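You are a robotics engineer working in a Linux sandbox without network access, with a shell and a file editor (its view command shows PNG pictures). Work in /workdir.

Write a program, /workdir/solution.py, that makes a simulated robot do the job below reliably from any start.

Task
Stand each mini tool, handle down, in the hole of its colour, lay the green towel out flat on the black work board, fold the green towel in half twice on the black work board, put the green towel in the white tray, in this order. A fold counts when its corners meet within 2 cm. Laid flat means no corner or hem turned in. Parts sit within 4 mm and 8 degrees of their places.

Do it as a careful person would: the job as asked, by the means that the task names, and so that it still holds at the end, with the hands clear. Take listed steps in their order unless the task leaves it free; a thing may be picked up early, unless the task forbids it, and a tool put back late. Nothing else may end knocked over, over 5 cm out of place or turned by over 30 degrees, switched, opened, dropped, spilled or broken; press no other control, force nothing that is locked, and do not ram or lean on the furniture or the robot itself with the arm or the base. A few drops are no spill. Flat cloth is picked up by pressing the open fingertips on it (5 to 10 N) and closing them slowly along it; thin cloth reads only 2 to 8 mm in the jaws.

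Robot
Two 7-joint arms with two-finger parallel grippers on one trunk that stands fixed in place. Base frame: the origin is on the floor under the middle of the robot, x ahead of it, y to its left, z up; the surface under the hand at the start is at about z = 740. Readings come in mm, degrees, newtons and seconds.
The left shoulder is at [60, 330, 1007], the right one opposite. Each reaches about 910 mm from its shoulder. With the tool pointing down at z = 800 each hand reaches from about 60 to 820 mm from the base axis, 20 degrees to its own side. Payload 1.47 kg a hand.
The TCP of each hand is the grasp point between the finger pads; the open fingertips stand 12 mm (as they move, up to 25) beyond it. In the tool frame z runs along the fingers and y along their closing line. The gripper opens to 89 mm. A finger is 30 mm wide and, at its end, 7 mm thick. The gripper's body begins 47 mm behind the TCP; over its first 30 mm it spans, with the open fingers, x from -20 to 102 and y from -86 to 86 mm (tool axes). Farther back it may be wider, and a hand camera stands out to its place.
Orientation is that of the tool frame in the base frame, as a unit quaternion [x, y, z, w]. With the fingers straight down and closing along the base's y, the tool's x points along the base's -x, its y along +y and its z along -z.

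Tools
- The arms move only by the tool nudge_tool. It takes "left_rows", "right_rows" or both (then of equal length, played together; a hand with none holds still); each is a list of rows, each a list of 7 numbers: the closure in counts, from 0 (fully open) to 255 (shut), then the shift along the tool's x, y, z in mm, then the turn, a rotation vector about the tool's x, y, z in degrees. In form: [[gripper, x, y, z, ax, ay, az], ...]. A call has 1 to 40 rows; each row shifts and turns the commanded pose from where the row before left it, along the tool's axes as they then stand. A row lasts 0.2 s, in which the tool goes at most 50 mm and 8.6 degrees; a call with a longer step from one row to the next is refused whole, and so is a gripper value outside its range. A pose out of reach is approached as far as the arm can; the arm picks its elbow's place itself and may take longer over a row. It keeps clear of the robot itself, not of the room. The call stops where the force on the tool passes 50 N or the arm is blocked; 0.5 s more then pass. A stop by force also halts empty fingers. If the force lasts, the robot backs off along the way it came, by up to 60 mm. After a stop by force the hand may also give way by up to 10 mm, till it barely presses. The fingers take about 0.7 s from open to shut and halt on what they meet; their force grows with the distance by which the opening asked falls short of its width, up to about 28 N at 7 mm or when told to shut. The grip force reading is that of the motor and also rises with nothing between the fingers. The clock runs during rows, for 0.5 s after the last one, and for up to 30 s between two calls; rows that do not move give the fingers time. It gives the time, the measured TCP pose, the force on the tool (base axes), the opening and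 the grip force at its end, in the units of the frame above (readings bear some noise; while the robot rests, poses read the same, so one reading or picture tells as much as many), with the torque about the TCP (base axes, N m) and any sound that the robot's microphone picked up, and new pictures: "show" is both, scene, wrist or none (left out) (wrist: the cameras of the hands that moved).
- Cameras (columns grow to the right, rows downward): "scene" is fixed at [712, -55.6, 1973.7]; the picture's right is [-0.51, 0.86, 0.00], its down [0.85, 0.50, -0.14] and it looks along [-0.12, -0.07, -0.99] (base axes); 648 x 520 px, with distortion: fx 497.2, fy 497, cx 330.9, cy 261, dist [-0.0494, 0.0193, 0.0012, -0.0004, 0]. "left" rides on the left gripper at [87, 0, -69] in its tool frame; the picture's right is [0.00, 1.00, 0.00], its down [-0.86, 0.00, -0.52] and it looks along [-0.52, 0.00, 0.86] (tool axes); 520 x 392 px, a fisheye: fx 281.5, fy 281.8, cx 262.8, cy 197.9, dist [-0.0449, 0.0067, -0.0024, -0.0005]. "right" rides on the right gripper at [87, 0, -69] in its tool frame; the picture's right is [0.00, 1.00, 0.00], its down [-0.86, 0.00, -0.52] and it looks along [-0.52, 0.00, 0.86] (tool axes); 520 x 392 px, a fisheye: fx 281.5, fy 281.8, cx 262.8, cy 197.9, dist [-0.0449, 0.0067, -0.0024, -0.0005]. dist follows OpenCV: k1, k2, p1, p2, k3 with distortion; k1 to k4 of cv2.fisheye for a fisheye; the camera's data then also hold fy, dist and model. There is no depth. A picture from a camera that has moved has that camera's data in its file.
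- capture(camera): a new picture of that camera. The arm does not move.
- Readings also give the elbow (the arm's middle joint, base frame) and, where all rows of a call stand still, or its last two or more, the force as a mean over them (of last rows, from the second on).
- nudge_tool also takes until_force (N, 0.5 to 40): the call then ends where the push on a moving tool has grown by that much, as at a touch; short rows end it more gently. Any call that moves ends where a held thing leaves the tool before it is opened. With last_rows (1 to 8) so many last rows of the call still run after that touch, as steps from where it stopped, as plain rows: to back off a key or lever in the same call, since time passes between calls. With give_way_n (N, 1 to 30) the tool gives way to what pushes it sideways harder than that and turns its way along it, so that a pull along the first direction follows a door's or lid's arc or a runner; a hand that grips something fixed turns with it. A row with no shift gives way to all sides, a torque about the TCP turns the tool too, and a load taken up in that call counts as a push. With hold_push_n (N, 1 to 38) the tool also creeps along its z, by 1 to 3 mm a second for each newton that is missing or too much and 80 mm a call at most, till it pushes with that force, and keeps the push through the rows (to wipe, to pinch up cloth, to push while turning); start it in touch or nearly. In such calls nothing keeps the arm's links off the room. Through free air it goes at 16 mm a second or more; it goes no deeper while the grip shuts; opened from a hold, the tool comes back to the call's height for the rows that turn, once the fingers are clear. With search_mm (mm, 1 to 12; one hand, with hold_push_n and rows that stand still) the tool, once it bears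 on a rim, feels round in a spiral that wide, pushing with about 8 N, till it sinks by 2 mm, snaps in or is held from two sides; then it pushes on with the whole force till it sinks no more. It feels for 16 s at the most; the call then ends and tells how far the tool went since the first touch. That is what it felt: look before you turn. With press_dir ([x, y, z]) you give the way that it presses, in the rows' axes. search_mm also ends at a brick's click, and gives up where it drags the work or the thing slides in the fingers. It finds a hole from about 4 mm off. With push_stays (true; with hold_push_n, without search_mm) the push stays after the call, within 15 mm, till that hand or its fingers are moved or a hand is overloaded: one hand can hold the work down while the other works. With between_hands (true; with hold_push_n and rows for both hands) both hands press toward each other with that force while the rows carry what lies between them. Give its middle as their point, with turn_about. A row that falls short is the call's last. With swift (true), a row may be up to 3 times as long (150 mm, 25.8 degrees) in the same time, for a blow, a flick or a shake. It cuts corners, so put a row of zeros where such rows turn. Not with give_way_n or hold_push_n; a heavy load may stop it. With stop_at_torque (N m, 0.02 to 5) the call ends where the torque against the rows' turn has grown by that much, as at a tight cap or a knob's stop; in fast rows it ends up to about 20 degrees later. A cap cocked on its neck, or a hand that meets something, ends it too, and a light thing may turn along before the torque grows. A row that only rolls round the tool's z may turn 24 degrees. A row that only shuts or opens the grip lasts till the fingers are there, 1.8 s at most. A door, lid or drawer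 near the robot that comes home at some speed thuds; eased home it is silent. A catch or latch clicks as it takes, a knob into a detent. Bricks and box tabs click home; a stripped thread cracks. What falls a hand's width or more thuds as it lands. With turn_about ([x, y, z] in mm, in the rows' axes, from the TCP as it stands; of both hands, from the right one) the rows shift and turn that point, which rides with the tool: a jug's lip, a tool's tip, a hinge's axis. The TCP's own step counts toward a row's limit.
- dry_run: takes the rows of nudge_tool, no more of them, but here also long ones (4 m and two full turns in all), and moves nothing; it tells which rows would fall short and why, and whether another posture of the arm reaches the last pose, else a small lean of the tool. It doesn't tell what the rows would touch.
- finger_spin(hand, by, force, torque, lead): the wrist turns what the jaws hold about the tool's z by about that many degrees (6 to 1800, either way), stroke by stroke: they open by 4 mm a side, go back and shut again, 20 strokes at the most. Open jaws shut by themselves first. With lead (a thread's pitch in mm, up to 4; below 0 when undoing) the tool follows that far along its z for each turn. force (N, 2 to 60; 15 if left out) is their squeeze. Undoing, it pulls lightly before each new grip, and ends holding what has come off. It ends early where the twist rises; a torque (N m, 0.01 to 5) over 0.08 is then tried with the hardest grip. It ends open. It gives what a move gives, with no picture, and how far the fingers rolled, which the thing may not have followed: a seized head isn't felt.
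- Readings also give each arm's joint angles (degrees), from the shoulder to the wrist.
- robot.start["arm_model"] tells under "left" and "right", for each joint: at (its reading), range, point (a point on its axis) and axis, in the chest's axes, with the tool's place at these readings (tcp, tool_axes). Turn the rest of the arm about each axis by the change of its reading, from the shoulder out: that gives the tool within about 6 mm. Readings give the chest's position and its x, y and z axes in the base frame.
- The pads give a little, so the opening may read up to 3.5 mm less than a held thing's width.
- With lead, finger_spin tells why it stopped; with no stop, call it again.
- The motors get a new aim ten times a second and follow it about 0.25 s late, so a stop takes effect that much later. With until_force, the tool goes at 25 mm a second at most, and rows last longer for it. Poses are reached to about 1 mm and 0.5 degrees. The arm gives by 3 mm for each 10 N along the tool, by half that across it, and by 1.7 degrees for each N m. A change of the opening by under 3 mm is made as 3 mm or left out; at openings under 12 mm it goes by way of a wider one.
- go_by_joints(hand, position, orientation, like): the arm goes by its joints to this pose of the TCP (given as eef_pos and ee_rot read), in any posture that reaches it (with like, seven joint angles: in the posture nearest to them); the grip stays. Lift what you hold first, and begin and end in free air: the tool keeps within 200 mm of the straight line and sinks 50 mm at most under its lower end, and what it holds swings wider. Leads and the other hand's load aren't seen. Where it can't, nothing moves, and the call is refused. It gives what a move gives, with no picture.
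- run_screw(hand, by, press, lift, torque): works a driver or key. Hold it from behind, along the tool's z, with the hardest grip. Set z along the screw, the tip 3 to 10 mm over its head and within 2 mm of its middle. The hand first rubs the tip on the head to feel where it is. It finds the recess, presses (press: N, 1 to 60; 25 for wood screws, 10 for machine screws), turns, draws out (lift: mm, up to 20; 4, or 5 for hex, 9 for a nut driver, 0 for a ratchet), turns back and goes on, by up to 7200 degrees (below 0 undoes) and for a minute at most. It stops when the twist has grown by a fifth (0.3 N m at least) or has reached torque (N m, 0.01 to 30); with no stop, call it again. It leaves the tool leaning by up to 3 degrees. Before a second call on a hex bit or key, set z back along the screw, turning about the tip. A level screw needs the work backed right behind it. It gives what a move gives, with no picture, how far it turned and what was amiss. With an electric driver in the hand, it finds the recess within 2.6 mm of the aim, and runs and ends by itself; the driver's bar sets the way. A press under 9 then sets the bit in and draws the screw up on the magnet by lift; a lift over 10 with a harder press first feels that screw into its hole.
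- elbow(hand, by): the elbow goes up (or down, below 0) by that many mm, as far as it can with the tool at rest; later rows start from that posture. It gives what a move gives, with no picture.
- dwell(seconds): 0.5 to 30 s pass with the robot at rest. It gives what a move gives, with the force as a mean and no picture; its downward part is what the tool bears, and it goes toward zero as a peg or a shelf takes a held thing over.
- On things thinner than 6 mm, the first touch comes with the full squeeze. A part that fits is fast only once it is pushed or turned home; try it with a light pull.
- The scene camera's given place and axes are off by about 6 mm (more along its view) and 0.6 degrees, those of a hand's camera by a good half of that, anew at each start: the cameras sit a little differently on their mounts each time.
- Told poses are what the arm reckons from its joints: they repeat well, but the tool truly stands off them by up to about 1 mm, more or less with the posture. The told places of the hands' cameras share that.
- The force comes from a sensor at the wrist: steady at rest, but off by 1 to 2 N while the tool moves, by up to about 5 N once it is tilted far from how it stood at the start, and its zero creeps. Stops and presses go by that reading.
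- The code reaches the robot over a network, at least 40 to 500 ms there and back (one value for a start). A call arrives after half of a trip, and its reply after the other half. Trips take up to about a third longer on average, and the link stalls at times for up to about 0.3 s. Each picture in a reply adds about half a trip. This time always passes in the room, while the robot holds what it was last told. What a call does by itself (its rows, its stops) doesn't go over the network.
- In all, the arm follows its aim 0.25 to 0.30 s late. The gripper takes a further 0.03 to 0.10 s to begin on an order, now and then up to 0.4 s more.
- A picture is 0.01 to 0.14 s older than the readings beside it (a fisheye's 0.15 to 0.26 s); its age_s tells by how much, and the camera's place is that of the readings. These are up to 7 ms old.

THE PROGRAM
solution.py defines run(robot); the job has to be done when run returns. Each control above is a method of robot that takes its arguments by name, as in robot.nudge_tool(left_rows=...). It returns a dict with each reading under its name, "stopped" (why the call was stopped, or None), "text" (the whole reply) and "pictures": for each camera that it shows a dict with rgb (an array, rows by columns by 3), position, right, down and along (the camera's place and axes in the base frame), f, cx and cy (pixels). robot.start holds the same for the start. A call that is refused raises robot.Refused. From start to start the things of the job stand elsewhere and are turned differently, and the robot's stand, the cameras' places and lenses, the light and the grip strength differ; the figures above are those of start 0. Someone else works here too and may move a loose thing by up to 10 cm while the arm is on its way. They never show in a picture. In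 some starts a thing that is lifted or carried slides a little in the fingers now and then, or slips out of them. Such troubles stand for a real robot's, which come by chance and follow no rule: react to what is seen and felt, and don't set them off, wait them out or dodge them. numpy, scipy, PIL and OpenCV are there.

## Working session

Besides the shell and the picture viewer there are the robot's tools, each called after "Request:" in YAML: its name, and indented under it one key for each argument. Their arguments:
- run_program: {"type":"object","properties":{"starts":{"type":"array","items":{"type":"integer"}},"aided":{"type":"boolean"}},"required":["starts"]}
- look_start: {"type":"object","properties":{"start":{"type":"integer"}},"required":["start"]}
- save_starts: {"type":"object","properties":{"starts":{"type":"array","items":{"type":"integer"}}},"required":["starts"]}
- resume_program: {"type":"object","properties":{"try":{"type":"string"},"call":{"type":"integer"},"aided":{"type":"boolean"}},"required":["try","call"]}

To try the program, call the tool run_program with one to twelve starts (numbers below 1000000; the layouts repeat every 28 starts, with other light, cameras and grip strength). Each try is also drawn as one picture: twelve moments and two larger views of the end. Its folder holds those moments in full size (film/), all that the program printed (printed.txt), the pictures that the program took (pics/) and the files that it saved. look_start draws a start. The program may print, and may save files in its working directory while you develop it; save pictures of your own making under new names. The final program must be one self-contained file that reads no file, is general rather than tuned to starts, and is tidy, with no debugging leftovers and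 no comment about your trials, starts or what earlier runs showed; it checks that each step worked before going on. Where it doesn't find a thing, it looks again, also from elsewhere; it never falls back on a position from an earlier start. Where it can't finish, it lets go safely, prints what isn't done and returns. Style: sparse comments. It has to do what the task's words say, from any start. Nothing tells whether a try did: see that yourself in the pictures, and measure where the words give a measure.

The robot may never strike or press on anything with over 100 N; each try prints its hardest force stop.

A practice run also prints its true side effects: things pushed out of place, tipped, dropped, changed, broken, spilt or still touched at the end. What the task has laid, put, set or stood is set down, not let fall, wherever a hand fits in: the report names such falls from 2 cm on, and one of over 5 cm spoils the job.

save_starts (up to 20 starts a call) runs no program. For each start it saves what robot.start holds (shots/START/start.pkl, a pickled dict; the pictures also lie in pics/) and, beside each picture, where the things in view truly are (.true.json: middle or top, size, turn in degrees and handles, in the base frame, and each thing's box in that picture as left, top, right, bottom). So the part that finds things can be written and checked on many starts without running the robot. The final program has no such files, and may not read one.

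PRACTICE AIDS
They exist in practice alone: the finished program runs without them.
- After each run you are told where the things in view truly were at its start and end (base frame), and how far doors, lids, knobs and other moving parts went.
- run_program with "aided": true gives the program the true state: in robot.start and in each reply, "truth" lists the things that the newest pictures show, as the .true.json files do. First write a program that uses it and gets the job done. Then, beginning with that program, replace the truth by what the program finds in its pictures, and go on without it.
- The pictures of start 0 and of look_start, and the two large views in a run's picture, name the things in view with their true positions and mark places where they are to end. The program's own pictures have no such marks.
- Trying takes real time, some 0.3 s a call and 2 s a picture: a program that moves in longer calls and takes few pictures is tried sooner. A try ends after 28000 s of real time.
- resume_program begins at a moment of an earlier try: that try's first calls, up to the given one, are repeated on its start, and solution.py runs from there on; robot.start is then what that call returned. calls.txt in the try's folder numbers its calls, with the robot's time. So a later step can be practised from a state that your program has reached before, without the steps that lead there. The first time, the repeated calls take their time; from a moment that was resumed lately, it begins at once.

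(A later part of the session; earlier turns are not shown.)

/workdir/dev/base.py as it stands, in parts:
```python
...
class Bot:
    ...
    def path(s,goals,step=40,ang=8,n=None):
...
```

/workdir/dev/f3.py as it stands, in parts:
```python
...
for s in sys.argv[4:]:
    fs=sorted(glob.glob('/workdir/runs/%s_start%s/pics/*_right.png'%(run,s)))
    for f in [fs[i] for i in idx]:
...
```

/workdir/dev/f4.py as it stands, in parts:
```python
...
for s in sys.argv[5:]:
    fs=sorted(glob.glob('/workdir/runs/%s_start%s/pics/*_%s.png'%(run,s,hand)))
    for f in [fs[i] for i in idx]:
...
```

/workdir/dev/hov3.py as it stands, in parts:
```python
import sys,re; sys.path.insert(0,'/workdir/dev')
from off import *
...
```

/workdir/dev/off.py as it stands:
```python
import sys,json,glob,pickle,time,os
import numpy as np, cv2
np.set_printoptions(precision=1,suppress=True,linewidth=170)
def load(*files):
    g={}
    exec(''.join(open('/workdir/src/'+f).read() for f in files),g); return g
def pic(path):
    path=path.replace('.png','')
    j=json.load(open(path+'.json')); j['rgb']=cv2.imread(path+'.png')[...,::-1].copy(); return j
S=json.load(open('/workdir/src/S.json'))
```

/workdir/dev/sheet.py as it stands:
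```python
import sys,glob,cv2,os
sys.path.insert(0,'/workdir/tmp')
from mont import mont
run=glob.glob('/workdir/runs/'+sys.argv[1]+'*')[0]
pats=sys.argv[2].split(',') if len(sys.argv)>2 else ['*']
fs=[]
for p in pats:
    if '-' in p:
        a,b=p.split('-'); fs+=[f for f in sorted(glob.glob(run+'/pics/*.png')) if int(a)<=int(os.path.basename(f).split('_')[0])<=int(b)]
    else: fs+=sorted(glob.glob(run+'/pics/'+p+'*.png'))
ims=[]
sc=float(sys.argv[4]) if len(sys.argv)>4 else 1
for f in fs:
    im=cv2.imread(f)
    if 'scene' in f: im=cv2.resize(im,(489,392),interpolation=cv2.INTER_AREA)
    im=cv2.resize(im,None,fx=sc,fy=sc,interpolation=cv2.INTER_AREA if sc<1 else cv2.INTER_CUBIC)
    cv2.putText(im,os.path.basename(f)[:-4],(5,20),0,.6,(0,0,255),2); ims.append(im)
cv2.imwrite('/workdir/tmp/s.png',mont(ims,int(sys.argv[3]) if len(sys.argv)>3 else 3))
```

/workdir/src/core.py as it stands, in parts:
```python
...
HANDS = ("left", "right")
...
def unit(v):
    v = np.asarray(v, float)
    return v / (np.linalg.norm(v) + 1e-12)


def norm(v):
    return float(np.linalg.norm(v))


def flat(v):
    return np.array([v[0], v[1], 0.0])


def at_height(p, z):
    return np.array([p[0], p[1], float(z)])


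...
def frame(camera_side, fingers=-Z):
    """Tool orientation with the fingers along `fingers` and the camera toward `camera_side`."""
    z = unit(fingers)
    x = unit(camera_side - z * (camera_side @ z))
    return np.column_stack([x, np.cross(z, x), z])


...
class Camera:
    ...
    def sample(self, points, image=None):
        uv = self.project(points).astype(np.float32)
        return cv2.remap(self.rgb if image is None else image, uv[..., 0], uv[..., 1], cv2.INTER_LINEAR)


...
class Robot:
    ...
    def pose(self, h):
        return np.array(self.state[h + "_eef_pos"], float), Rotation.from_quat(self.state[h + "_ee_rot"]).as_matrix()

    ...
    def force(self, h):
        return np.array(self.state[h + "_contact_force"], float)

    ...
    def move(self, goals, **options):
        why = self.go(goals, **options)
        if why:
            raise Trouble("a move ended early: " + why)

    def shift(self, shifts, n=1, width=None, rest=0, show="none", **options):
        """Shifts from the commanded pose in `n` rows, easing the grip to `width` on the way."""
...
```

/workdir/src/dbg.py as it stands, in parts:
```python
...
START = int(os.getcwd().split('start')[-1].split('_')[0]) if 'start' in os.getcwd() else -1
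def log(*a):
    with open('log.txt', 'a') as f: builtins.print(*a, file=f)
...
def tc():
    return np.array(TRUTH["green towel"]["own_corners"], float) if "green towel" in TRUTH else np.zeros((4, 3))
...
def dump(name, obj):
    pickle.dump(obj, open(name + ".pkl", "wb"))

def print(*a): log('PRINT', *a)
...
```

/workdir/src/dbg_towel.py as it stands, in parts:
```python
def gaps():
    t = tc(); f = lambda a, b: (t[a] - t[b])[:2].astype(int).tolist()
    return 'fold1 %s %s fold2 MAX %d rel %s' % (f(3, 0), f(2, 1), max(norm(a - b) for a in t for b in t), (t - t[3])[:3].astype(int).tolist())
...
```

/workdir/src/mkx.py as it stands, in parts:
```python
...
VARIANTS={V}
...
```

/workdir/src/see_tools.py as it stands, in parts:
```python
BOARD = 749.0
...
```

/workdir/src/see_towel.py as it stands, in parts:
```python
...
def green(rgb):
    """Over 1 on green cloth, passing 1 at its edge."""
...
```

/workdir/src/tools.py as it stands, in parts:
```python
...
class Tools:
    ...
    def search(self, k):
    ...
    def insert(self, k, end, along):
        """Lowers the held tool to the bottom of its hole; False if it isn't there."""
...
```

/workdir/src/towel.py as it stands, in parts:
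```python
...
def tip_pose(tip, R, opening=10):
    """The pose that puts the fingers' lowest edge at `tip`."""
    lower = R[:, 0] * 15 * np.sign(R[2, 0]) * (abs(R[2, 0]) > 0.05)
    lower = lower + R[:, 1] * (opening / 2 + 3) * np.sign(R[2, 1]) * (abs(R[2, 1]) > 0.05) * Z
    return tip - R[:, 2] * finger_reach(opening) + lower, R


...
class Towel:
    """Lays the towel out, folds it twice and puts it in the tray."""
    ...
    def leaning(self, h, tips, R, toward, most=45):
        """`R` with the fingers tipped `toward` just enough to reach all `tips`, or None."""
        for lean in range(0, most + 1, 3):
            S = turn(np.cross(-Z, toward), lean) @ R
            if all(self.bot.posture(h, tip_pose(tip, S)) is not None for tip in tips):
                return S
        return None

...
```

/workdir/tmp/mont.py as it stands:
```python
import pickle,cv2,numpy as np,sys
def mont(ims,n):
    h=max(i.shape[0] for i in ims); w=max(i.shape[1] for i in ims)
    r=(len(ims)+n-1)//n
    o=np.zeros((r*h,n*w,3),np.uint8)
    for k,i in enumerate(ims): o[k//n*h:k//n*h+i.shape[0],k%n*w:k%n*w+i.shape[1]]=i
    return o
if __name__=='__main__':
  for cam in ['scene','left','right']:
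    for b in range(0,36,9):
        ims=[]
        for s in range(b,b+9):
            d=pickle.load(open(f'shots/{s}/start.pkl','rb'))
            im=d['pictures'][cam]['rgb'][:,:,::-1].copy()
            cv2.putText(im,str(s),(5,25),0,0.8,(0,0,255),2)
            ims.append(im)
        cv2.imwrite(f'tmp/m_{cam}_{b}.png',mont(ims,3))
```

```bash
cd /workdir; cat > dev/st2.py <<'E'
import sys,glob,re,numpy as np
for run in sys.argv[1:]:
  for d in sorted(glob.glob('/workdir/runs/%s_start*'%run),key=lambda d:int(d.split('start')[1])):
    L=[l.strip() for l in open(d+'/log.txt')]
    g=[i for i,l in enumerate(L) if l.startswith('GAP2')]
    if not g: continue
    i=g[0]; m=re.search(r'MAX (\d+) rel (\[\[.*?\]\])',L[i]); r=np.array(eval(m[2]))
    if int(m[1])>45: continue
    tr=lambda l:np.array(eval(re.search(r' true (\[\[.*?\]\])',l)[1]))
    la=[l for l in L[:i] if l.startswith('laid')][-1]; fa=[l for l in L[:i] if l.startswith('far')]
    up=[l for l in L[:i] if l.startswith('raised')][-1]; upt=tr([l for l in L[:i] if l.startswith('up')][-1])
    hp=[np.array(x.split(),float) for x in re.findall(r' p\[([^\]]*)\]',up)]
    far=[np.array(x.split(','),float) for x in re.findall(r'array\(\[([^\]]*)\]',fa[-1])]
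    t=tr(la); tf=tr(fa[-1])
    e=((r[1]+r[2])-r[0])/2
    print(run,d.split('start')[1],re.sub(r"[' {}]",'',L[0])[:34].ljust(34),'e %5.1f %5.1f'%(e[0],e[1]),'| up c1-hand',(upt[1]-hp[0]).astype(int),'| farerr %.0f'%(far[0][0]-max(tf[0][0],tf[3][0])),'moved',t[3][0]-tf[3][0],'| laid c1-far',(t[1]-far[0]).astype(int))
E
python3 dev/st2.py 042 043 044 045
```

```text
044 242 s:0                                e  -6.0   2.5 | up c1-hand [ 1 14 -7] | farerr 3 moved 14 | laid c1-far [-14  15  26]
044 243 po:34,s:-50                        e  -6.0  -5.5 | up c1-hand [ 0 15 -7] | farerr 3 moved 14 | laid c1-far [-15  16  27]
044 244 po:34,s:0                          e  19.0 -16.5 | up c1-hand [ 0 14 -8] | farerr 3 moved 7 | laid c1-far [-17  12  28]
044 245 s:0                                e  -4.5  -1.0 | up c1-hand [ 0 16 -7] | farerr 4 moved 13 | laid c1-far [-14  15  27]
044 247 po:40,s:0                          e   0.5  -9.0 | up c1-hand [ 0 10 -7] | farerr 4 moved 12 | laid c1-far [-14   9  28]
044 248 po:40,s:50                         e  -0.5   5.0 | up c1-hand [ 1 15 -6] | farerr 2 moved 24 | laid c1-far [-16  16  27]
044 249 po:34,s:50                         e  -8.5   2.5 | up c1-hand [ 1 16 -8] | farerr 3 moved 17 | laid c1-far [-12  15  26]
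044 250 po:40,s:-100                       e -10.5   4.0 | up c1-hand [ 0 12 -4] | farerr 3 moved 16 | laid c1-far [-14  12  30]
044 251 s:50                               e  -5.0   2.0 | up c1-hand [ 0 15 -4] | farerr 2 moved 16 | laid c1-far [-14  17  29]
044 253 po:40,s:0                          e  -3.5  -0.5 | up c1-hand [ 1 15 -5] | farerr 2 moved 14 | laid c1-far [-14  13  32]
044 257 po:34,s:100                        e   4.5   6.0 | up c1-hand [ 0 11 -4] | farerr 3 moved 20 | laid c1-far [-14  11  31]
045 252 s:0                                e  -4.0  -1.5 | up c1-hand [ 1 15 -7] | farerr 2 moved 12 | laid c1-far [-14  13  27]
045 254 po:60,spr:2,s:0                    e  -6.0  -5.0 | up c1-hand [ 1  7 -8] | farerr 3 moved 12 | laid c1-far [-14   5  26]
045 255 pl:15,spr1:1.5,s:-50               e  -3.0   1.0 | up c1-hand [ 0 15 -5] | farerr 3 moved 14 | laid c1-far [-14  13  31]
045 256 po:60,pl:15,s:0                    e   7.0   0.5 | up c1-hand [ 1 17 -7] | farerr 3 moved 6 | laid c1-far [-13  14  28]
045 258 spr:2,spr1:1.5,s:0                 e  -2.5  -1.5 | up c1-hand [ 0 15 -5] | farerr 2 moved 12 | laid c1-far [-15  14  30]
045 260 pl:15,spr:2,s:0                    e  -3.0  -2.5 | up c1-hand [ 0 16 -6] | farerr 4 moved 11 | laid c1-far [-14  15  28]
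045 264 po:60,spr1:1.5,s:-100              e   1.5  -8.0 | up c1-hand [ 0 15 -9] | farerr 4 moved 11 | laid c1-far [-14  14  26]
045 266 pl:15,spr:2,s:-100                 e  17.0  -0.5 | up c1-hand [ 0 14 -5] | farerr 3 moved 18 | laid c1-far [-14  11  29]
```

```bash
cd /workdir/src; cat b.sh xg.py x18.py; grep -n "" ../runs/045_start266/calls.txt | sed -n '55,100p' | cut -c1-150; grep -n "far\|raised\|laid\|overhang\|survey" ../runs/045_start266/log.txt | cut -c1-220
```

```text
#!/bin/bash
# b.sh xfile start 'json'
cd /workdir/src; echo "{\"$2\": $3}" > v.json; python3 mkx.py v.json core.py dbg.py see_tools.py tools.py see_towel.py towel.py dbg_towel.py xg.py $1 >/dev/null

def rel():
    t = tc(); return 'MAX %d %s' % (max(norm(a - b) for a in t for b in t), (t - t[3])[:3, :2].astype(int).tolist())
def scoop_pose(lip, tilt, w, u=X):
    R = frame(np.cross(Z, u), u * math.sin(math.radians(tilt)) - Z * math.cos(math.radians(tilt)))
    return lip - R[:, 2] * finger_reach(w) + R[:, 1] * np.sign(R[2, 1] + 1e-6 * (R[:, 1] @ u)) * w / 2, R
def scoop(T, spot, tilt=55, w=34, path=((-1.5, 0), (0, 9), (12, 9)), pin=0, shots=1):
    bot, h, E = T.bot, 'right', T.board_edge
    def st(tag):
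        t = tc(); log('  ', tag, 'F', bot.force(h), 'w %.1f' % bot.width(h), 'x', (t[[3, 0, 1, 2], 0] - E).round().astype(int), 'z', (t[[3, 0, 1, 2], 2] - BOARD).astype(int), 'cx', TRUTH['green towel']['centre'][0])
    lip = np.array([E - 38, spot[1], BOARD + 4])
    bot.move({h: [scoop_pose(lip + [40, 0, 130], 20, w), scoop_pose(lip + Z * 40, tilt, w), scoop_pose(lip, tilt, w)]}, width={h: w}, step=30)
    if pin:
        pose = tip_pose(at_height(spot + X * pin, BOARD + 4), frame(-Y))
        bot.fly('left', (at_height(pose[0], CRUISE), pose[1]), look=False)
        bot.move({'left': [(pose[0] + Z * 35, pose[1]), (pose[0] + Z * 2, pose[1])]}, width={'left': 8})
    bot.shift({h: -Z * 16}, 12, until_force=3)
    if pin: bot.shift({'left': 0 * Z}, 4, hold_push_n=4, push_stays=True)
    z0 = lip[2] + bot.pose(h)[0][2] - scoop_pose(lip, tilt, w)[0][2] + 0.7
    st('table lip %.1f' % (z0 - BOARD))
    for k, (dx, dz) in enumerate(path):
        bot.move({h: [scoop_pose(np.array([E + dx, spot[1], z0 + dz]), tilt, w)]}, step=4, look=shots); st('step %d' % k)
    bot.shift({h: 0 * Z}, 8, width=0, rest=3, show='wrist' if shots else 'none'); st('shut')
    if pin:
        bot.shift({'left': Z * 120}, 4); T.clear_left()
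def carry(T, spot, depth, end, u=X, grip=22, tilt=25, shots=1):
    bot, h = T.bot, 'right'
    hang = depth - grip + 8
    tip = np.array([T.board_edge + 15, spot[1], BOARD])
    bot.move({h: [scoop_pose(tip + Z * 100 + X * 30, 25, 5), scoop_pose(tip + Z * (hang + 45) + X * (hang - 10), 5, 5)]}, step=20, look=shots)
    log('   hanging w %.1f' % bot.width(h), rel())
    path = [(hang + 10, hang + 45, 0)] + [(a * hang, b * hang + 8, t) for a, b, t in ((1.04, 1, 0), (0.75, 0.84, 5), (0.35, 0.45, tilt), (0.08, 0.1, tilt), (0, 0, tilt))]
    bot.move({h: [scoop_pose(end + u * a + Z * b, max(t, 12), 5, u) for a, b, t in path]}, step=14, look=shots)
    log('   laid', rel())
    R = bot.pose(h)[1]; down = R[:, 1] * -np.sign(R[2, 1])
    bot.shift({h: -down * 11}, 4, width=26, rest=1)
    bot.shift({h: -u * 35}, 7)
    bot.shift({h: Z * 90}, 4)

V = dict(shots=1)
def run(robot):
    V.update(VARIANTS[START]); bot = Robot(robot); T = Towel(bot, None); ptc(bot, 'begin')
    T.look(tc().mean(0) - [75, 105, 0], 300, BOARD + 4); T.board_edge = 445.0; T.lane = -140; spin = 90
    for t in V['tests']:
        log(t); spot = T.overhang(spin, [t.pop('in3', 50)], -100, t.pop('over', 17))[0]; spin = 0
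        log('READY', rel()); depth = T.seen.lengths.mean()
        scoop(T, spot, **t)
        carry(T, spot, depth, np.array([490, spot[1], BOARD]))
        T.look(np.array([570, -175, BOARD]), 300, BOARD + 4); log('AFTER', rel())
55:55 145.2 s nudge_tool
56:56 148.1 s nudge_tool
57:57 150.7 s nudge_tool
58:58 153.5 s nudge_tool
59:59 155.4 s nudge_tool
60:60 157.3 s nudge_tool
61:61 159.0 s nudge_tool
62:62 160.7 s nudge_tool
63:63 163.2 s nudge_tool
64:64 164.5 s nudge_tool
65:65 166.7 s nudge_tool
66:66 169.3 s nudge_tool
67:67 171.4 s nudge_tool
68:68 173.4 s nudge_tool
69:69 175.3 s nudge_tool
70:70 176.8 s nudge_tool
71:71 178.5 s nudge_tool
72:72 186.5 s nudge_tool
73:73 187.8 s nudge_tool
74:74 190.1 s nudge_tool
75:75 192.5 s nudge_tool
76:76 195.9 s nudge_tool
77:77 201.6 s nudge_tool
78:78 202.7 s nudge_tool
79:79 204.6 s nudge_tool
80:80 207.5 s nudge_tool
81:81 209.9 s nudge_tool
82:82 211.7 s nudge_tool
83:83 213.0 s nudge_tool
84:84 214.7 s nudge_tool
85:85 221.2 s nudge_tool
86:86 222.6 s nudge_tool
87:87 226.4 s nudge_tool
88:88 228.3 s nudge_tool
89:89 229.6 s nudge_tool
90:90 231.3 s nudge_tool
91:91 232.6 s nudge_tool
92:92 234.1 s nudge_tool
93:93 236.3 s nudge_tool
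94:94 242.1 s nudge_tool
95:95 244.5 s nudge_tool
96:96 247.3 s nudge_tool
97:97 248.8 s nudge_tool
98:98 250.5 s nudge_tool
99:99 253.0 s nudge_tool
100:100 255.4 s nudge_tool
2:survey t 35.1 [637.7 -10.4 789. ] -2.20 true [638.0, -10.0, 770.0] -2.0 err [-0.4  1.7  0.1 -0.1 -0.3 -0.8] [-2.1  0.   2.1 -0.2 -0.2 -0.1] missing [3]
9:survey t 110.2 [637.9  -9.6 789. ] -2.13 true [638.0, -10.0, 769.0] -2.0 err [-0.5  1.4  0.3 -0.1 -0.2 -0.7] [-2.1 -0.1  2.3 -0.2 -0.2 -0.3] missing [3]
23:  raised l p[ 598.3 -113.9  790.6] F[ 0.1  0.  -0.1] w2.3 g28 | r p[ 598.8 -379.6  791.4] F[ 0.5 -0.2 -0.3] w2.3 g28
29:  laid t 201.6 true [[472, -91, 751], [465, -391, 754], [469, -394, 750], [483, -94, 750]]
33:  overhang [16.9 18.3] edge 443.8 t 226.4 true [[738, -87, 751], [438, -97, 754], [436, -102, 750], [736, -98, 750]]
35:  overhang [12.6 13.8] edge 444.0 t 236.3 true [[734, -87, 751], [434, -97, 754], [432, -102, 750], [731, -97, 750]]
39:  raised l p[ 465.4 -114.7  800.6] F[ 0.   0.2 -0.1] w2.3 g28 | r p[ 466.  -279.7  802.4] F[ 0.3  0.1 -0.5] w2.9 g27
42:  far [array([608.4, -98.7, 749. ]), array([ 616. , -251.7,  749. ])] t 263.3 true [[603, -78, 751], [452, -99, 954], [451, -101, 951], [602, -90, 750]]
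44:  far [array([608.4, -96.7, 749. ]), array([ 613. , -250.7,  749. ])] t 267.9 true [[605, -78, 751], [498, -92, 883], [497, -95, 880], [603, -89, 750]]
45:  laid t 274.2 true [[624, -81, 751], [594, -85, 778], [593, -88, 775], [621, -93, 750]]
49:  overhang [-6.2] edge 444.1 t 305.0 true [[457, -158, 751], [460, -134, 750], [468, -151, 755], [468, -161, 750]]
57:  raised l p[398.8  29.6 989.9] F[0.2 0.  0.1] w7.5 g0 | r p[ 749.  -528.4 1014.3] F[ 0.4  0.1 -0.5] w4.4 g18
59:  laid  MAX 31 rel [[-7, 2, 15], [-13, 25, 13], [-2, 13, 16]] t 356.1 true [[546, -510, 788], [540, -487, 786], [551, -499, 789], [553, -512, 773]]
```

```bash
cd /workdir/src; cat > x19.py <<'E'

V = dict(adv=22, rel=40, dx=0, dy=-2, step=7, path=[(90, 95), (76, 50), (47, 22), (20, 9), (15, 9)], mid=0)
def run(robot):
    V.update(VARIANTS[START]); log(VARIANTS[START]); bot = Robot(robot); T = Towel(bot, None); T.board_edge = 444.0
    bot.asked = dict.fromkeys(HANDS, 0)
    far = dict(zip(HANDS, map(np.array, V['far']))); lead, other = HANDS
    v = unit(far["left"] - far["right"]); u, R = np.cross(v, Z), frame(-v)
    ends = {lead: far[lead] + v * V['dy'] + u * V['dx']}
    ends[other] = ends[lead] - v * norm(flat(bot.pose('left')[0] - bot.pose('right')[0]))
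    leans = {h: T.leaning(h, [end + u * 11 + Z * 50], R, X) for h, end in ends.items()}
    c3 = tc()[3]
    for part in ([V['path'][:V['mid']], V['path'][V['mid']:]] if V['mid'] else [V['path']]):
        bot.move({h: [tip_pose(end - u * back + Z * up, R if up > 60 else leans[h]) for back, up in part] for h, end in ends.items()}, step=V['step'], look=True)
        log('  moved', (tc()[3] - c3)[:2], 'F', [bot.force(h).round(1).tolist() for h in HANDS])
    bot.shift(dict.fromkeys(HANDS, u * V['adv']), 4, width=V['rel'], rest=2)
    bot.shift(dict.fromkeys(HANDS, Z * 70 - u * 8), 6, show='wrist')
    log('RES', gaps().split('fold2')[1], 'moved', (tc()[3] - c3)[:2])
E
cat > b2.py <<'E'
import sys,re,json,subprocess
run,start=sys.argv[1:3]; d='/workdir/runs/%s_start%s'%(run,start)
l=[l for l in open(d+'/log.txt') if l.strip().startswith('far')][1]
far=[[float(c) for c in x.split(',')] for x in re.findall(r'array\(\[([^\]]*)\]',l)]; t=re.search(r' t ([\d.]+)',l)[1]
call=[c.split()[0] for c in open(d+'/calls.txt') if ' %s s'%t in c]
v=eval('dict(%s)'%sys.argv[3]); v['far']=far
json.dump({start:v},open('/workdir/src/v.json','w'))
subprocess.run('cd /workdir/src; python3 mkx.py v.json core.py dbg.py see_tools.py tools.py see_towel.py towel.py dbg_towel.py x19.py >/dev/null',shell=True); print('call',call)
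E
python3 b2.py 044 244 ""; python3 b2.py 045 256 "";  python3 b2.py 045 266 "path=[(90,95),(76,52),(50,32),(17,26),(15,9)],mid=4"
```

```text
call ['88']
call ['64']
call ['104']
```

Request:
resume_program:
  try: "runs/045_start266"
  call: 104
  aided: true

```text
start 266: the program ran to its end; ended at 280 s after 4 calls; force stops 0; side effects: none; picture: runs/046_start266/film.png
truly, at the start (base frame, mm): mini trowel middle [485.0, 130.0, 756.0], turned 179.0 degrees; mini dibber middle [529.0, 134.0, 756.0], turned 179.0 degrees; mini rake middle [573.0, 132.0, 758.0], turned 179.0 degrees; mini brush middle [617.0, 136.0, 756.0], turned 178.0 degrees; mini spade middle [661.0, 134.0, 756.0], turned 179.0 degrees; mini lifter middle [705.0, 133.0, 756.0], turned 179.0 degrees; mini tamper middle [749.0, 138.0, 756.0], turned 179.0 degrees; mini pick middle [793.0, 132.0, 756.0], turned 180.0 degrees; green towel middle [643.0, -218.0, 750.0], its own corners [[398.0, -120.0, 741.0], [470.0, -411.0, 752.0], [880.0, -309.0, 750.0], [804.0, -22.0, 750.0]], 100% lying open; black work board top [725.0, -235.0, 749.0], turned -90.0 degrees; tray top [625.0, -560.0, 753.0], turned -90.0 degrees; tool block middle [638.0, -10.0, 770.0], turned -2.0 degrees; black work board middle [725.0, -235.0, 744.0], turned -90.0 degrees
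truly, at the end (base frame, mm): mini trowel middle [485.0, 130.0, 756.0], turned 179.0 degrees; mini dibber middle [529.0, 134.0, 756.0], turned 179.0 degrees; mini rake middle [573.0, 132.0, 758.0], turned 179.0 degrees; mini brush middle [617.0, 136.0, 756.0], turned 178.0 degrees; mini spade middle [661.0, 134.0, 756.0], turned 179.0 degrees; mini lifter middle [705.0, 133.0, 756.0], turned 179.0 degrees; mini tamper middle [749.0, 138.0, 756.0], turned 179.0 degrees; mini pick middle [793.0, 132.0, 756.0], turned 180.0 degrees; green towel middle [557.0, -185.0, 753.0], its own corners [[615.0, -77.0, 751.0], [646.0, -86.0, 750.0], [621.0, -91.0, 756.0], [612.0, -88.0, 750.0]], 29% lying open; black work board top [725.0, -235.0, 749.0], turned -90.0 degrees; tray top [625.0, -560.0, 753.0], turned -90.0 degrees; tool block middle [638.0, -10.0, 769.0], turned -2.0 degrees; black work board middle [725.0, -235.0, 744.0], turned -90.0 degrees; white tray middle [625.0, -560.0, 764.0], turned -90.0 degrees
truly, parts that move: light switch rocker turns from -7 (shut) to 7 (open) degrees: 7 at the start, 7 to 7 on the way, 7 at the end
```

```bash
cd /workdir; cat $(ls -d runs/* | tail -1)/log.txt | cut -c1-200
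```

```text
{'path': [[90, 95], [76, 52], [50, 32], [17, 26], [15, 9]], 'mid': 4, 'far': [[608.4, -96.7, 749.0], [613.0, -250.7, 749.0]], 's': -100}
  moved [0. 0.] F [[-0.1, -1.8, -0.1], [0.0, 2.1, 0.1]]
  moved [9. 2.] F [[0.1, -1.7, 0.4], [0.2, 1.5, 1.3]]
RES  MAX 34 rel [[3, 11, 1], [34, 2, 0], [9, -3, 6]] moved [9. 1.]
```

```bash
cd /workdir; python3 dev/sheet.py 046_start266 '*' 4 0.8; ls runs/046_start266/pics/*.png | xargs -n1 basename | tr '\n' ' '
```

```text
135_left.png 135_right.png 136_left.png 136_right.png 138_left.png 138_right.png 140_left.png 140_right.png 
```

View /workdir/tmp/s.png

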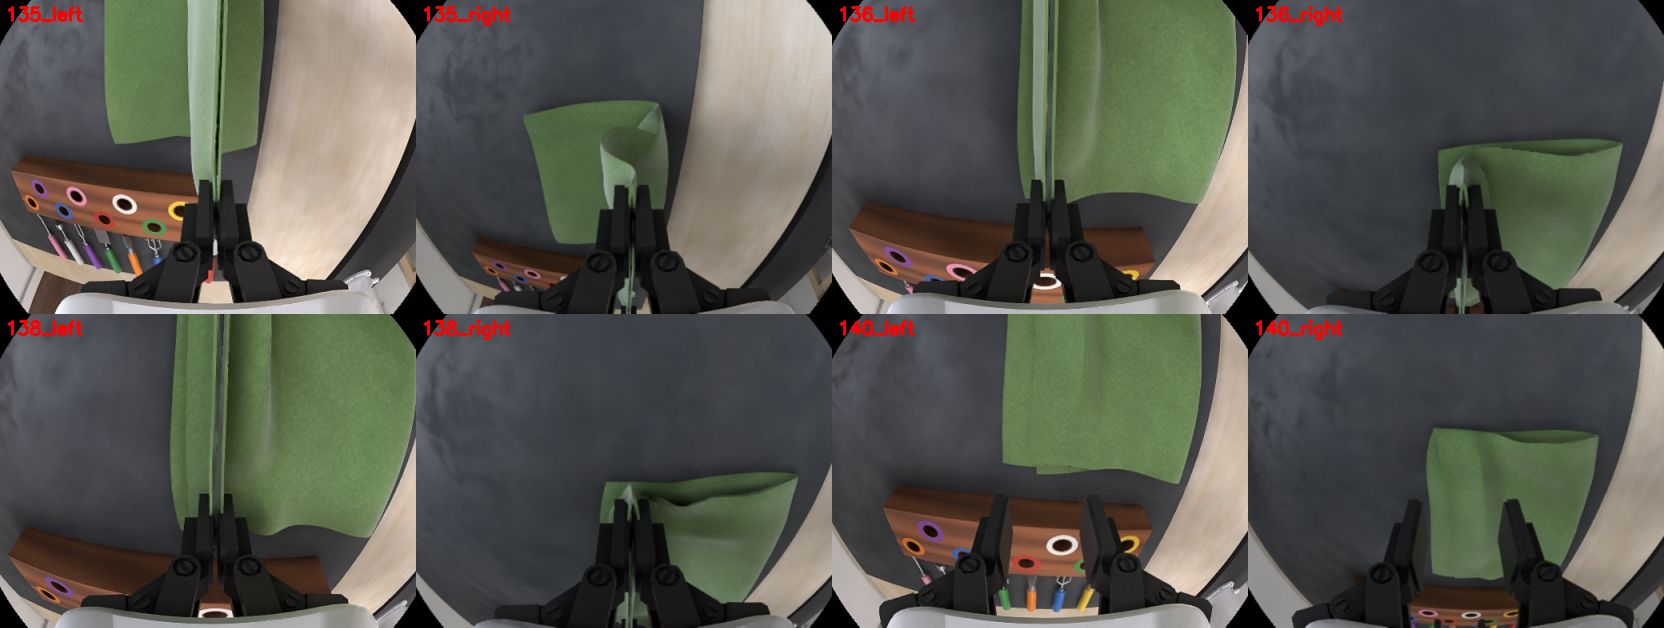

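```bash
cd /workdir/src; python3 b2.py 045 266 "dx=-10,mid=4"
```

```text
call ['104']
```

Request:
resume_program:
  try: "runs/045_start266"
  call: 104
  aided: true

```text
start 266: the program ran to its end; ended at 280 s after 4 calls; force stops 0; side effects: none; picture: runs/047_start266/film.png
truly, at the start (base frame, mm): mini trowel middle [485.0, 130.0, 756.0], turned 179.0 degrees; mini dibber middle [529.0, 134.0, 756.0], turned 179.0 degrees; mini rake middle [573.0, 132.0, 758.0], turned 179.0 degrees; mini brush middle [617.0, 136.0, 756.0], turned 178.0 degrees; mini spade middle [661.0, 134.0, 756.0], turned 179.0 degrees; mini lifter middle [705.0, 133.0, 756.0], turned 179.0 degrees; mini tamper middle [749.0, 138.0, 756.0], turned 179.0 degrees; mini pick middle [793.0, 132.0, 756.0], turned 180.0 degrees; green towel middle [643.0, -218.0, 750.0], its own corners [[398.0, -120.0, 741.0], [470.0, -411.0, 752.0], [880.0, -309.0, 750.0], [804.0, -22.0, 750.0]], 100% lying open; black work board top [725.0, -235.0, 749.0], turned -90.0 degrees; tray top [625.0, -560.0, 753.0], turned -90.0 degrees; tool block middle [638.0, -10.0, 770.0], turned -2.0 degrees; black work board middle [725.0, -235.0, 744.0], turned -90.0 degrees
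truly, at the end (base frame, mm): mini trowel middle [485.0, 130.0, 756.0], turned 179.0 degrees; mini dibber middle [529.0, 134.0, 756.0], turned 179.0 degrees; mini rake middle [573.0, 132.0, 758.0], turned 179.0 degrees; mini brush middle [617.0, 136.0, 756.0], turned 178.0 degrees; mini spade middle [661.0, 134.0, 756.0], turned 179.0 degrees; mini lifter middle [705.0, 133.0, 756.0], turned 179.0 degrees; mini tamper middle [749.0, 138.0, 756.0], turned 179.0 degrees; mini pick middle [793.0, 132.0, 756.0], turned 180.0 degrees; green towel middle [560.0, -178.0, 755.0], its own corners [[625.0, -73.0, 751.0], [616.0, -78.0, 755.0], [607.0, -83.0, 760.0], [622.0, -84.0, 750.0]], 24% lying open; black work board top [725.0, -235.0, 749.0], turned -90.0 degrees; tray top [625.0, -560.0, 753.0], turned -90.0 degrees; tool block middle [638.0, -10.0, 769.0], turned -2.0 degrees; black work board middle [725.0, -235.0, 744.0], turned -90.0 degrees; white tray middle [625.0, -560.0, 764.0], turned -90.0 degrees
```

```bash
cd /workdir; cat $(ls -d runs/* | tail -1)/log.txt | cut -c1-200
```

```text
{'dx': -10, 'mid': 4, 'far': [[608.4, -96.7, 749.0], [613.0, -250.7, 749.0]], 's': -100}
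  moved [11. -1.] F [[-1.8, -1.8, 6.6], [-0.6, 0.9, 3.7]]
  moved [13.  3.] F [[-0.5, -3.3, 5.5], [0.2, 2.1, 1.5]]
RES  MAX 22 rel [[3, 11, 1], [-6, 6, 5], [-15, 1, 10]] moved [19.  5.]
```

```bash
cd /workdir; cat > dev/f5.py <<'E'
import sys,glob,re,cv2,os
sys.path.insert(0,'/workdir/tmp')
from mont import mont
# f5.py hand tag offsets scale crop run_start...
hand,tag,offs,sc=sys.argv[1],sys.argv[2],eval('[%s]'%sys.argv[3]),float(sys.argv[4]); x0,y0,x1,y1=eval(sys.argv[5]); ims=[]; import json
cols=[]
for rs in sys.argv[6:]:
    d='/workdir/runs/%s_start%s'%tuple(rs.split('_'))
    L=[l for l in open(d+'/log.txt') if l.strip().startswith(tag.rstrip('0123456789'))]
    t=float(re.search(r' t ([\d.]+)',L[int(re.search(r'\d+$',tag)[0])])[1])
    fs=sorted(glob.glob(d+'/pics/*_%s.png'%hand))
    ts=[json.load(open(f[:-4]+'.json')).get('t',None) for f in fs]
    if ts[0] is None: print(json.load(open(fs[1][:-4]+'.json')).keys()); sys.exit()
    i=min(range(len(fs)),key=lambda i:abs(ts[i]-t))
    col=[]
    for o in offs:
        im=cv2.resize(cv2.imread(fs[i+o])[y0:y1,x0:x1],None,fx=sc,fy=sc,interpolation=cv2.INTER_AREA)
        cv2.putText(im,rs+' '+os.path.basename(fs[i+o])[:3],(3,15),0,.5,(0,0,255),1); col.append(im)
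    cols.append(cv2.vconcat(col))
cv2.imwrite('/workdir/tmp/s.png',cv2.hconcat(cols))
E
python3 dev/f5.py right far1 -2,-1,0,1,2 0.8 "(120,60,440,300)" 045_252 045_255 045_258 045_256 045_266 044_244; cat dev/f4.py
```

```text
dict_keys(['position', 'right', 'down', 'along', 'f', 'cx', 'cy', 'fy', 'dist', 'model', 'age_s'])
# f4.py RUN hand idx scale starts...
import sys,glob,cv2,os
sys.path.insert(0,'/workdir/tmp')
from mont import mont
run,hand=sys.argv[1:3]; idx=[int(i) for i in sys.argv[3].split(',')]; sc=float(sys.argv[4]); ims=[]
for s in sys.argv[5:]:
    fs=sorted(glob.glob('/workdir/runs/%s_start%s/pics/*_%s.png'%(run,s,hand)))
    for f in [fs[i] for i in idx]:
        im=cv2.imread(f)[20:330,30:490]; im=cv2.resize(im,None,fx=sc,fy=sc,interpolation=cv2.INTER_AREA)
        im=(255*(im/255.)**.8).astype('uint8')
        cv2.putText(im,s+' '+os.path.basename(f)[:-4],(5,20),0,.5,(0,0,255),2); ims.append(im)
cv2.imwrite('/workdir/tmp/s.png',mont(ims,len(idx)))
```

```bash
cd /workdir; cat > dev/f5.py <<'E'
import sys,glob,re,cv2,os,json
# f5.py hand offsets scale crop run_start...   (offsets from the last mid-air picture of fold 2)
hand,offs,sc=sys.argv[1],eval('[%s]'%sys.argv[2]),float(sys.argv[3]); x0,y0,x1,y1=eval(sys.argv[4]); cols=[]
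for rs in sys.argv[5:]:
    d='/workdir/runs/%s_start%s'%tuple(rs.split('_'))
    fs=sorted(glob.glob(d+'/pics/*_%s.png'%hand)); J=[json.load(open(f[:-4]+'.json')) for f in fs]
    i=[k for k in range(1,len(fs)) if abs(J[k-1]['position'][2]-1029)<6 and J[k]['position'][2]<1000 and J[k]['along'][1]>0.3 and J[k-1]['along'][1]>0.3][-1]
    col=[]
    for o in offs:
        im=cv2.resize(cv2.imread(fs[i+o])[y0:y1,x0:x1],None,fx=sc,fy=sc,interpolation=cv2.INTER_AREA)
        im=(255*(im/255.)**.8).astype('uint8')
        cv2.putText(im,rs+' '+os.path.basename(fs[i+o])[:3],(3,15),0,.5,(0,0,255),1); col.append(im)
    cols.append(cv2.vconcat(col))
cv2.imwrite('/workdir/tmp/s.png',cv2.hconcat(cols))
E
python3 dev/f5.py right -2,-1,0,1 0.9 "(130,70,470,300)" 045_252 045_255 045_258 045_256 045_266 044_244
```

```text
(no output)
```

View /workdir/tmp/s.png

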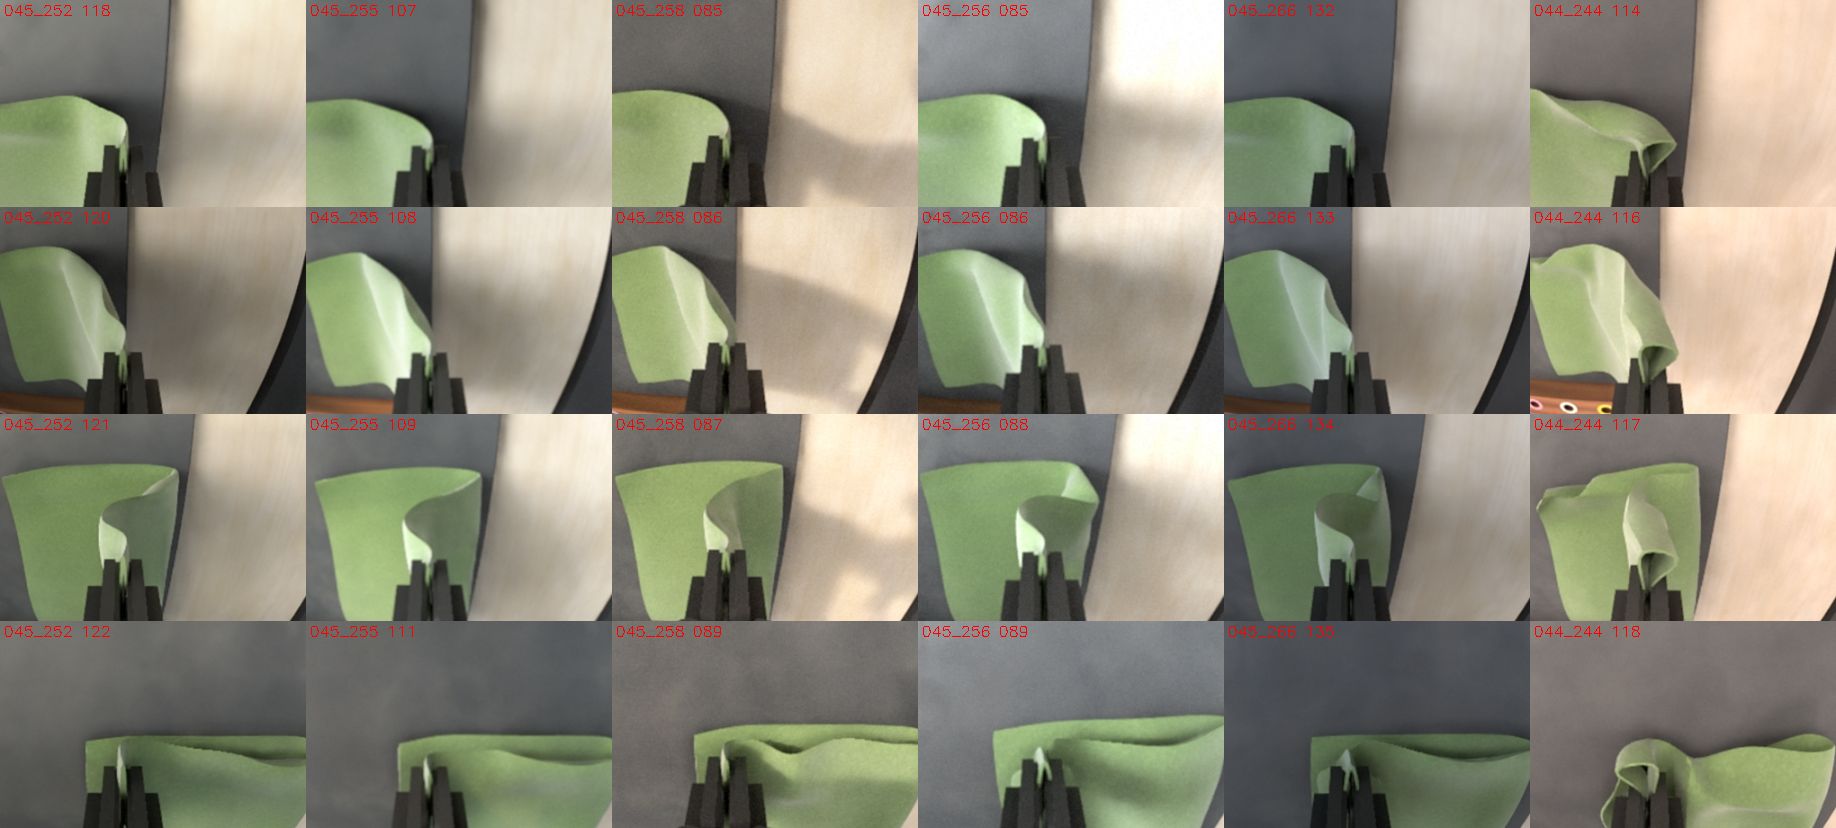

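```bash
cd /workdir; ls runs/045_start266; for r in 03{0,1,2,3,4,5,6,7,8,9} 04{0,1,2,3}; do echo "== $r"; for d in runs/${r}_start*; do [ -f $d/log.txt ] && echo -n "$(head -1 $d/log.txt | grep '^{' | sed "s/'s': -\?[0-9]*//; s/[' {}]//g" | cut -c1-90)=$(grep -m1 GAP2 $d/log.txt | sed 's/.*MAX \([0-9]*\).*/\1/')| "; done; echo; done 2>/dev/null | cut -c1-900
```

```text
calls.txt
film
film.png
log.txt
pics
printed.txt
solution.py
== 030
=| 
== 031
=GAP2 fold1 [-17, 6] [8, 7] fold2 [-22, -6] [3, -5]| 
== 032
=| 
== 033
f:20,=25| f:24,=22| f:30,=17| f:37,=15| f:24,=25| f:20,te:6,=13| f:24,=39| f:30,te:6,=24| 
== 034
b1:-3,over3:14,f3:30,in3:58,over:10,=24| b1:-1,over3:14,f3:37,in3:40,over:10,=34| b1:0,over3:14,f3:30,in3:40,over:13,=12| b1:2,over3:14,f3:37,in3:58,over:13,=16| b1:-3,over3:18,f3:37,in3:58,over:10,=28| b1:-1,over3:18,f3:32,in3:58,over:10,=15| b1:0,over3:18,f3:37,in3:40,over:13,=| b1:2,over3:18,f3:32,in3:40,over:13,=26| b1:-3,over3:22,f3:37,in3:40,over:10,=74| b1:-1,over3:22,f3:44,in3:58,over:10,=21| b1:0,over3:22,f3:44,in3:40,over:13,=| b1:2,over3:22,f3:37,in3:58,over:13,=11| 
== 035
path:[[145,160],[126,135],[106,115],[86,95],[72,50],[44,22],[19,9]],=| 
== 036
at:[790,-170],d:[3,-14],n:4,push:14,=| at:[520,-205],d:[-1,-12],n:3,push:14,=| at:[790,-180],d:[3,-12],n:3,push:9,=| at:[790,-290],d:[3,-12],n:3,push:14,=| at:[790,-140],d:[3,-12],n:3,push:20,=| at:[520,-205],d:[-1,-12],n:3,push:8,=| 
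== 037
tools:1,=14| tools:1,=15| tools:1,=14| tools:1,=13| tools:1,=13| tools:1,=| tools:1,=204| tools:1,=15| tools:1,=12| tools:1,=22| tools:1,=16| tools:1,=15| 
== 038
over3:24,f3:47,dx:-4,tools:1,=21| over3:28,f3:43,dx:-4,pl:15,pr:25,=33| over3:24,f3:43,dx:0,tools:1,=14| over3:26,f3:45,dx:-7,pl:15,pr:25,=20| over3:28,f3:47,dx:0,pl:15,pr:25,=18| over3:24,f3:43,dx:-4,=19| over3:28,f3:43,dx:-4,pl:15,pr:25,=22| over3:24,f3:47,dx:-4,=22| over3:22,f3:40,dx:-7,tools:1,=20| over3:26,f3:45,dx:-4,tools:1,=15| over3:22,f3:45,dx:-4,pl:15,pr:25,=12| over3:28,f3:47,dx:-4,pl:15,pr:25,=23| 
== 039
=22| drape:1,=13| =204| drape:1,=14| f3:50,over3:24,=25| drape:1,f3:50,over3:24,=21| in3:125,=13| drape:1,in3:125,=13| mode:D,=21| mode:D,drape:1,=16| mode:D,f3:31,over3:17,=30| mode:D,drape:1,f3:31,over3:17,=13| 
== 040
=| 
== 041
in3:25,=25| sg:-1,=233| iron:[[press,8,0.1]],=15| iron:[[press,8,0.1]],sg:-1,in3:25,=28| iron:[[press,8,0.1]],in3:25,=21| iron:[[press,14,12]],=14| iron:[[press,14,12]],sg:-1,=40| iron:[[press,14,12]],in3:25,=17| iron:[[press,28,15]],=15| iron:[[press,28,15]],sg:-1,=19| iron:[[brush,35,35]],=17| iron:[[brush,35,35]],sg:-1,=| 
== 042
=| 
== 043
=| 
```

```bash
cd /workdir; cat > dev/laid.py <<'E'
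import sys; sys.path.insert(0,'/workdir/dev')
from off import *; import re
g=load('core.py','see_tools.py','see_towel.py'); globals().update(g)
def measure(cams):
    out=[]
    for h,cam in cams.items():
        R=cam.R; # tool axes from the camera's
        ty=R[:,0]; tx=unit(-0.857*R[:,1]-0.515*R[:,2]); tz=np.cross(tx,ty); tcp=cam.pos-tx*87+tz*69; tip=at_height(tcp+tz*25,BOARD)
        v=-unit(flat(tx)); u=np.cross(v,Z)
        for off in ((-50,-75) if h=='left' else (-12,-22)):
            s=np.arange(-170,70.); pts=tip+Z*3+u*s[:,None,None]+v*(off+np.arange(-3.,4))[None,:,None]
            c=np.median(cam.sample(pts,green(cam.rgb)),axis=1)>1
            k=np.nonzero(c)[0]; out.append((int(s[k[0]]),int(s[k[-1]])) if len(k) else (0,0))
    return out
for run in sys.argv[1:]:
  for d in sorted(glob.glob('/workdir/runs/%s_start*'%run),key=lambda d:int(d.split('start')[1])):
    L=[l.strip() for l in open(d+'/log.txt')]
    gi=[l for l in L if l.startswith('GAP2')]
    if not gi: continue
    m=re.search(r'MAX (\d+) rel (\[\[.*?\]\])',gi[0]); r=np.array(eval(m[2]))
    if int(m[1])>45: continue
    fs=sorted(glob.glob(d+'/pics/*_right.png')); J=[json.load(open(f[:-4]+'.json')) for f in fs]
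    i=[k for k in range(1,len(fs)) if abs(J[k-1]['position'][2]-1029)<6 and J[k]['position'][2]<1000 and J[k]['along'][1]>0.3 and J[k-1]['along'][1]>0.3]
    if not i: continue
    f=fs[i[-1]+1]
    try: o=measure({h:Camera(pic(f.replace('right',h)),2) for h in HANDS})
    except Exception as e: continue
    print(run,d.split('start')[1],'M%s c0 %d c1 %d c2 %d'%(m[1],r[0][0],r[1][0],r[2][0]),gi[0][m.end():].split(']')[0].strip(' [').replace('.',''),'|',' '.join('%d/%d=%d'%(a,b,b-a) for a,b in o))
E
python3 dev/laid.py 037 038 039 044 045
```

```text
037 140 M14 c0 6 c1 6 c2 -6 153 146 | -130/22=152 -133/20=153 -139/14=153 -132/14=146
037 143 M15 c0 -1 c1 9 c2 -4 155 134 | -128/29=157 -125/27=152 -109/-12=97 0/0=0
037 145 M14 c0 4 c1 3 c2 -10 151 148 | -140/22=162 -138/19=157 -136/14=150 -115/14=129
037 147 M13 c0 7 c1 6 c2 -6 152 144 | -143/22=165 -139/19=158 -138/11=149 -120/-35=85
037 148 M13 c0 7 c1 7 c2 -4 153 147 | -138/20=158 -138/17=155 -138/20=158 -132/19=151
037 154 M15 c0 5 c1 5 c2 -6 151 146 | -134/25=159 -137/22=159 -141/12=153 -138/12=150
037 162 M12 c0 4 c1 8 c2 -2 156 140 | -138/26=164 -138/25=163 -109/22=131 -106/21=127
037 164 M22 c0 5 c1 21 c2 7 160 160 | -135/15=150 -130/14=144 -117/21=138 -116/21=137
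037 166 M16 c0 1 c1 15 c2 6 155 145 | -137/18=155 -134/17=151 -111/18=129 -110/17=127
037 167 M15 c0 6 c1 5 c2 -7 152 145 | -136/23=159 -137/20=157 -131/14=145 -126/13=139
038 169 M21 c0 -1 c1 -2 c2 -15 149 139 | -134/37=171 -135/35=170 -114/24=138 -111/18=129
038 171 M33 c0 17 c1 8 c2 21 147 125 | -127/35=162 -126/35=161 -103/31=134 -100/31=131
038 173 M14 c0 7 c1 9 c2 -5 157 147 | -146/28=174 -138/26=164 -150/11=161 -143/10=153
038 177 M20 c0 6 c1 -2 c2 -14 155 146 | -138/33=171 -139/30=169 -137/18=155 -119/17=136
038 178 M18 c0 6 c1 17 c2 7 160 140 | -144/19=163 -137/19=156 -107/26=133 -105/26=131
038 180 M19 c0 3 c1 2 c2 -8 153 138 | -137/28=165 -136/26=162 -111/29=140 -107/15=122
038 183 M22 c0 -2 c1 1 c2 -16 153 139 | -125/33=158 -123/31=154 -101/44=145 -100/39=139
038 184 M22 c0 -1 c1 -1 c2 -19 151 135 | -130/28=158 -130/25=155 -105/25=130 -103/22=125
038 185 M20 c0 7 c1 -3 c2 -13 154 145 | -136/34=170 -136/31=167 -146/14=160 -135/13=148
038 188 M15 c0 6 c1 4 c2 -9 152 146 | -134/21=155 -138/18=156 -148/16=164 -134/15=149
038 191 M12 c0 5 c1 4 c2 -5 152 134 | -125/34=159 -125/35=160 -114/42=156 -112/42=154
038 194 M23 c0 11 c1 10 c2 -2 159 146 | -124/25=149 -123/22=145 -133/23=156 -131/24=155
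039 197 M22 c0 4 c1 19 c2 -2 161 162 | -126/33=159 -123/30=153 -108/24=132 -109/23=132
039 198 M13 c0 9 c1 9 c2 -3 156 146 | -137/24=161 -137/21=158 -144/13=157 -128/12=140
039 202 M14 c0 7 c1 6 c2 -7 154 145 | -135/22=157 -138/19=157 -136/9=145 -130/9=139
039 206 M25 c0 4 c1 20 c2 -5 165 158 | -117/36=153 -116/33=149 -112/26=138 -112/26=138
039 208 M21 c0 8 c1 17 c2 10 156 160 | -135/19=154 -129/18=147 -120/20=140 -118/20=138
039 209 M13 c0 9 c1 10 c2 -3 154 144 | -137/23=160 -137/20=157 -130/20=150 -119/-2=117
039 211 M13 c0 3 c1 3 c2 -9 151 148 | -123/26=149 -127/23=150 -143/14=157 -129/10=139
039 212 M21 c0 -4 c1 7 c2 -13 160 126 | -134/25=159 -133/23=156 -113/35=148 -111/29=140
039 213 M16 c0 4 c1 8 c2 -1 155 156 | -131/27=158 -129/26=155 -98/28=126 -96/28=124
039 214 M30 c0 5 c1 30 c2 2 169 160 | -126/28=154 -123/25=148 -112/22=134 -112/21=133
039 216 M13 c0 8 c1 8 c2 -4 156 146 | -134/21=155 -136/18=154 -143/12=155 -133/11=144
044 242 M13 c0 5 c1 0 c2 -7 153 133 | -136/23=159 -136/19=155 -142/18=160 -127/18=145
044 243 M16 c0 3 c1 -2 c2 -7 150 141 | -130/32=162 -129/31=160 -121/28=149 -115/-24=91
044 244 M43 c0 23 c1 25 c2 36 152 134 | -143/25=168 -137/24=161 -115/15=130 -109/5=114
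044 245 M13 c0 4 c1 2 c2 -7 152 146 | -130/24=154 -135/22=157 -142/16=158 -130/15=145
044 247 M16 c0 5 c1 7 c2 -1 148 123 | -150/24=174 -137/22=159 -101/30=131 -20/7=27
044 248 M23 c0 7 c1 14 c2 -8 160 156 | -120/39=159 -117/36=153 -107/30=137 -105/26=131
044 249 M14 c0 3 c1 -3 c2 -11 151 147 | -133/26=159 -136/22=158 -134/14=148 -131/14=145
044 250 M18 c0 0 c1 -6 c2 -15 149 146 | -129/27=156 -132/22=154 -135/16=151 -116/6=122
044 251 M17 c0 14 c1 7 c2 -3 159 139 | -143/30=173 -136/27=163 -123/23=146 -122/23=145
044 253 M15 c0 8 c1 6 c2 -5 156 146 | -128/26=154 -131/21=152 -133/13=146 -124/11=135
044 257 M25 c0 1 c1 17 c2 -7 163 150 | -124/27=151 -124/24=148 -107/27=134 -107/27=134
045 252 M13 c0 5 c1 3 c2 -6 151 146 | -135/23=158 -136/20=156 -147/17=164 -124/16=140
045 254 M15 c0 1 c1 -1 c2 -10 147 147 | -148/25=173 -136/23=159 -135/25=160 -114/18=132
045 255 M16 c0 9 c1 8 c2 -5 157 148 | -138/25=163 -139/22=161 -138/13=151 -119/12=131
045 256 M15 c0 4 c1 14 c2 4 159 139 | -140/20=160 -137/19=156 -117/21=138 -115/21=136
045 258 M15 c0 8 c1 7 c2 -4 155 148 | -129/23=152 -134/19=153 -136/18=154 -133/17=150
045 260 M13 c0 4 c1 4 c2 -6 154 147 | -131/24=155 -136/21=157 -144/20=164 -117/2=119
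045 264 M17 c0 9 c1 10 c2 2 153 137 | -139/29=168 -127/27=154 -115/28=143 -112/13=125
045 266 M28 c0 3 c1 27 c2 10 158 165 | -120/25=145 -120/21=141 -126/16=142 -117/15=132
```

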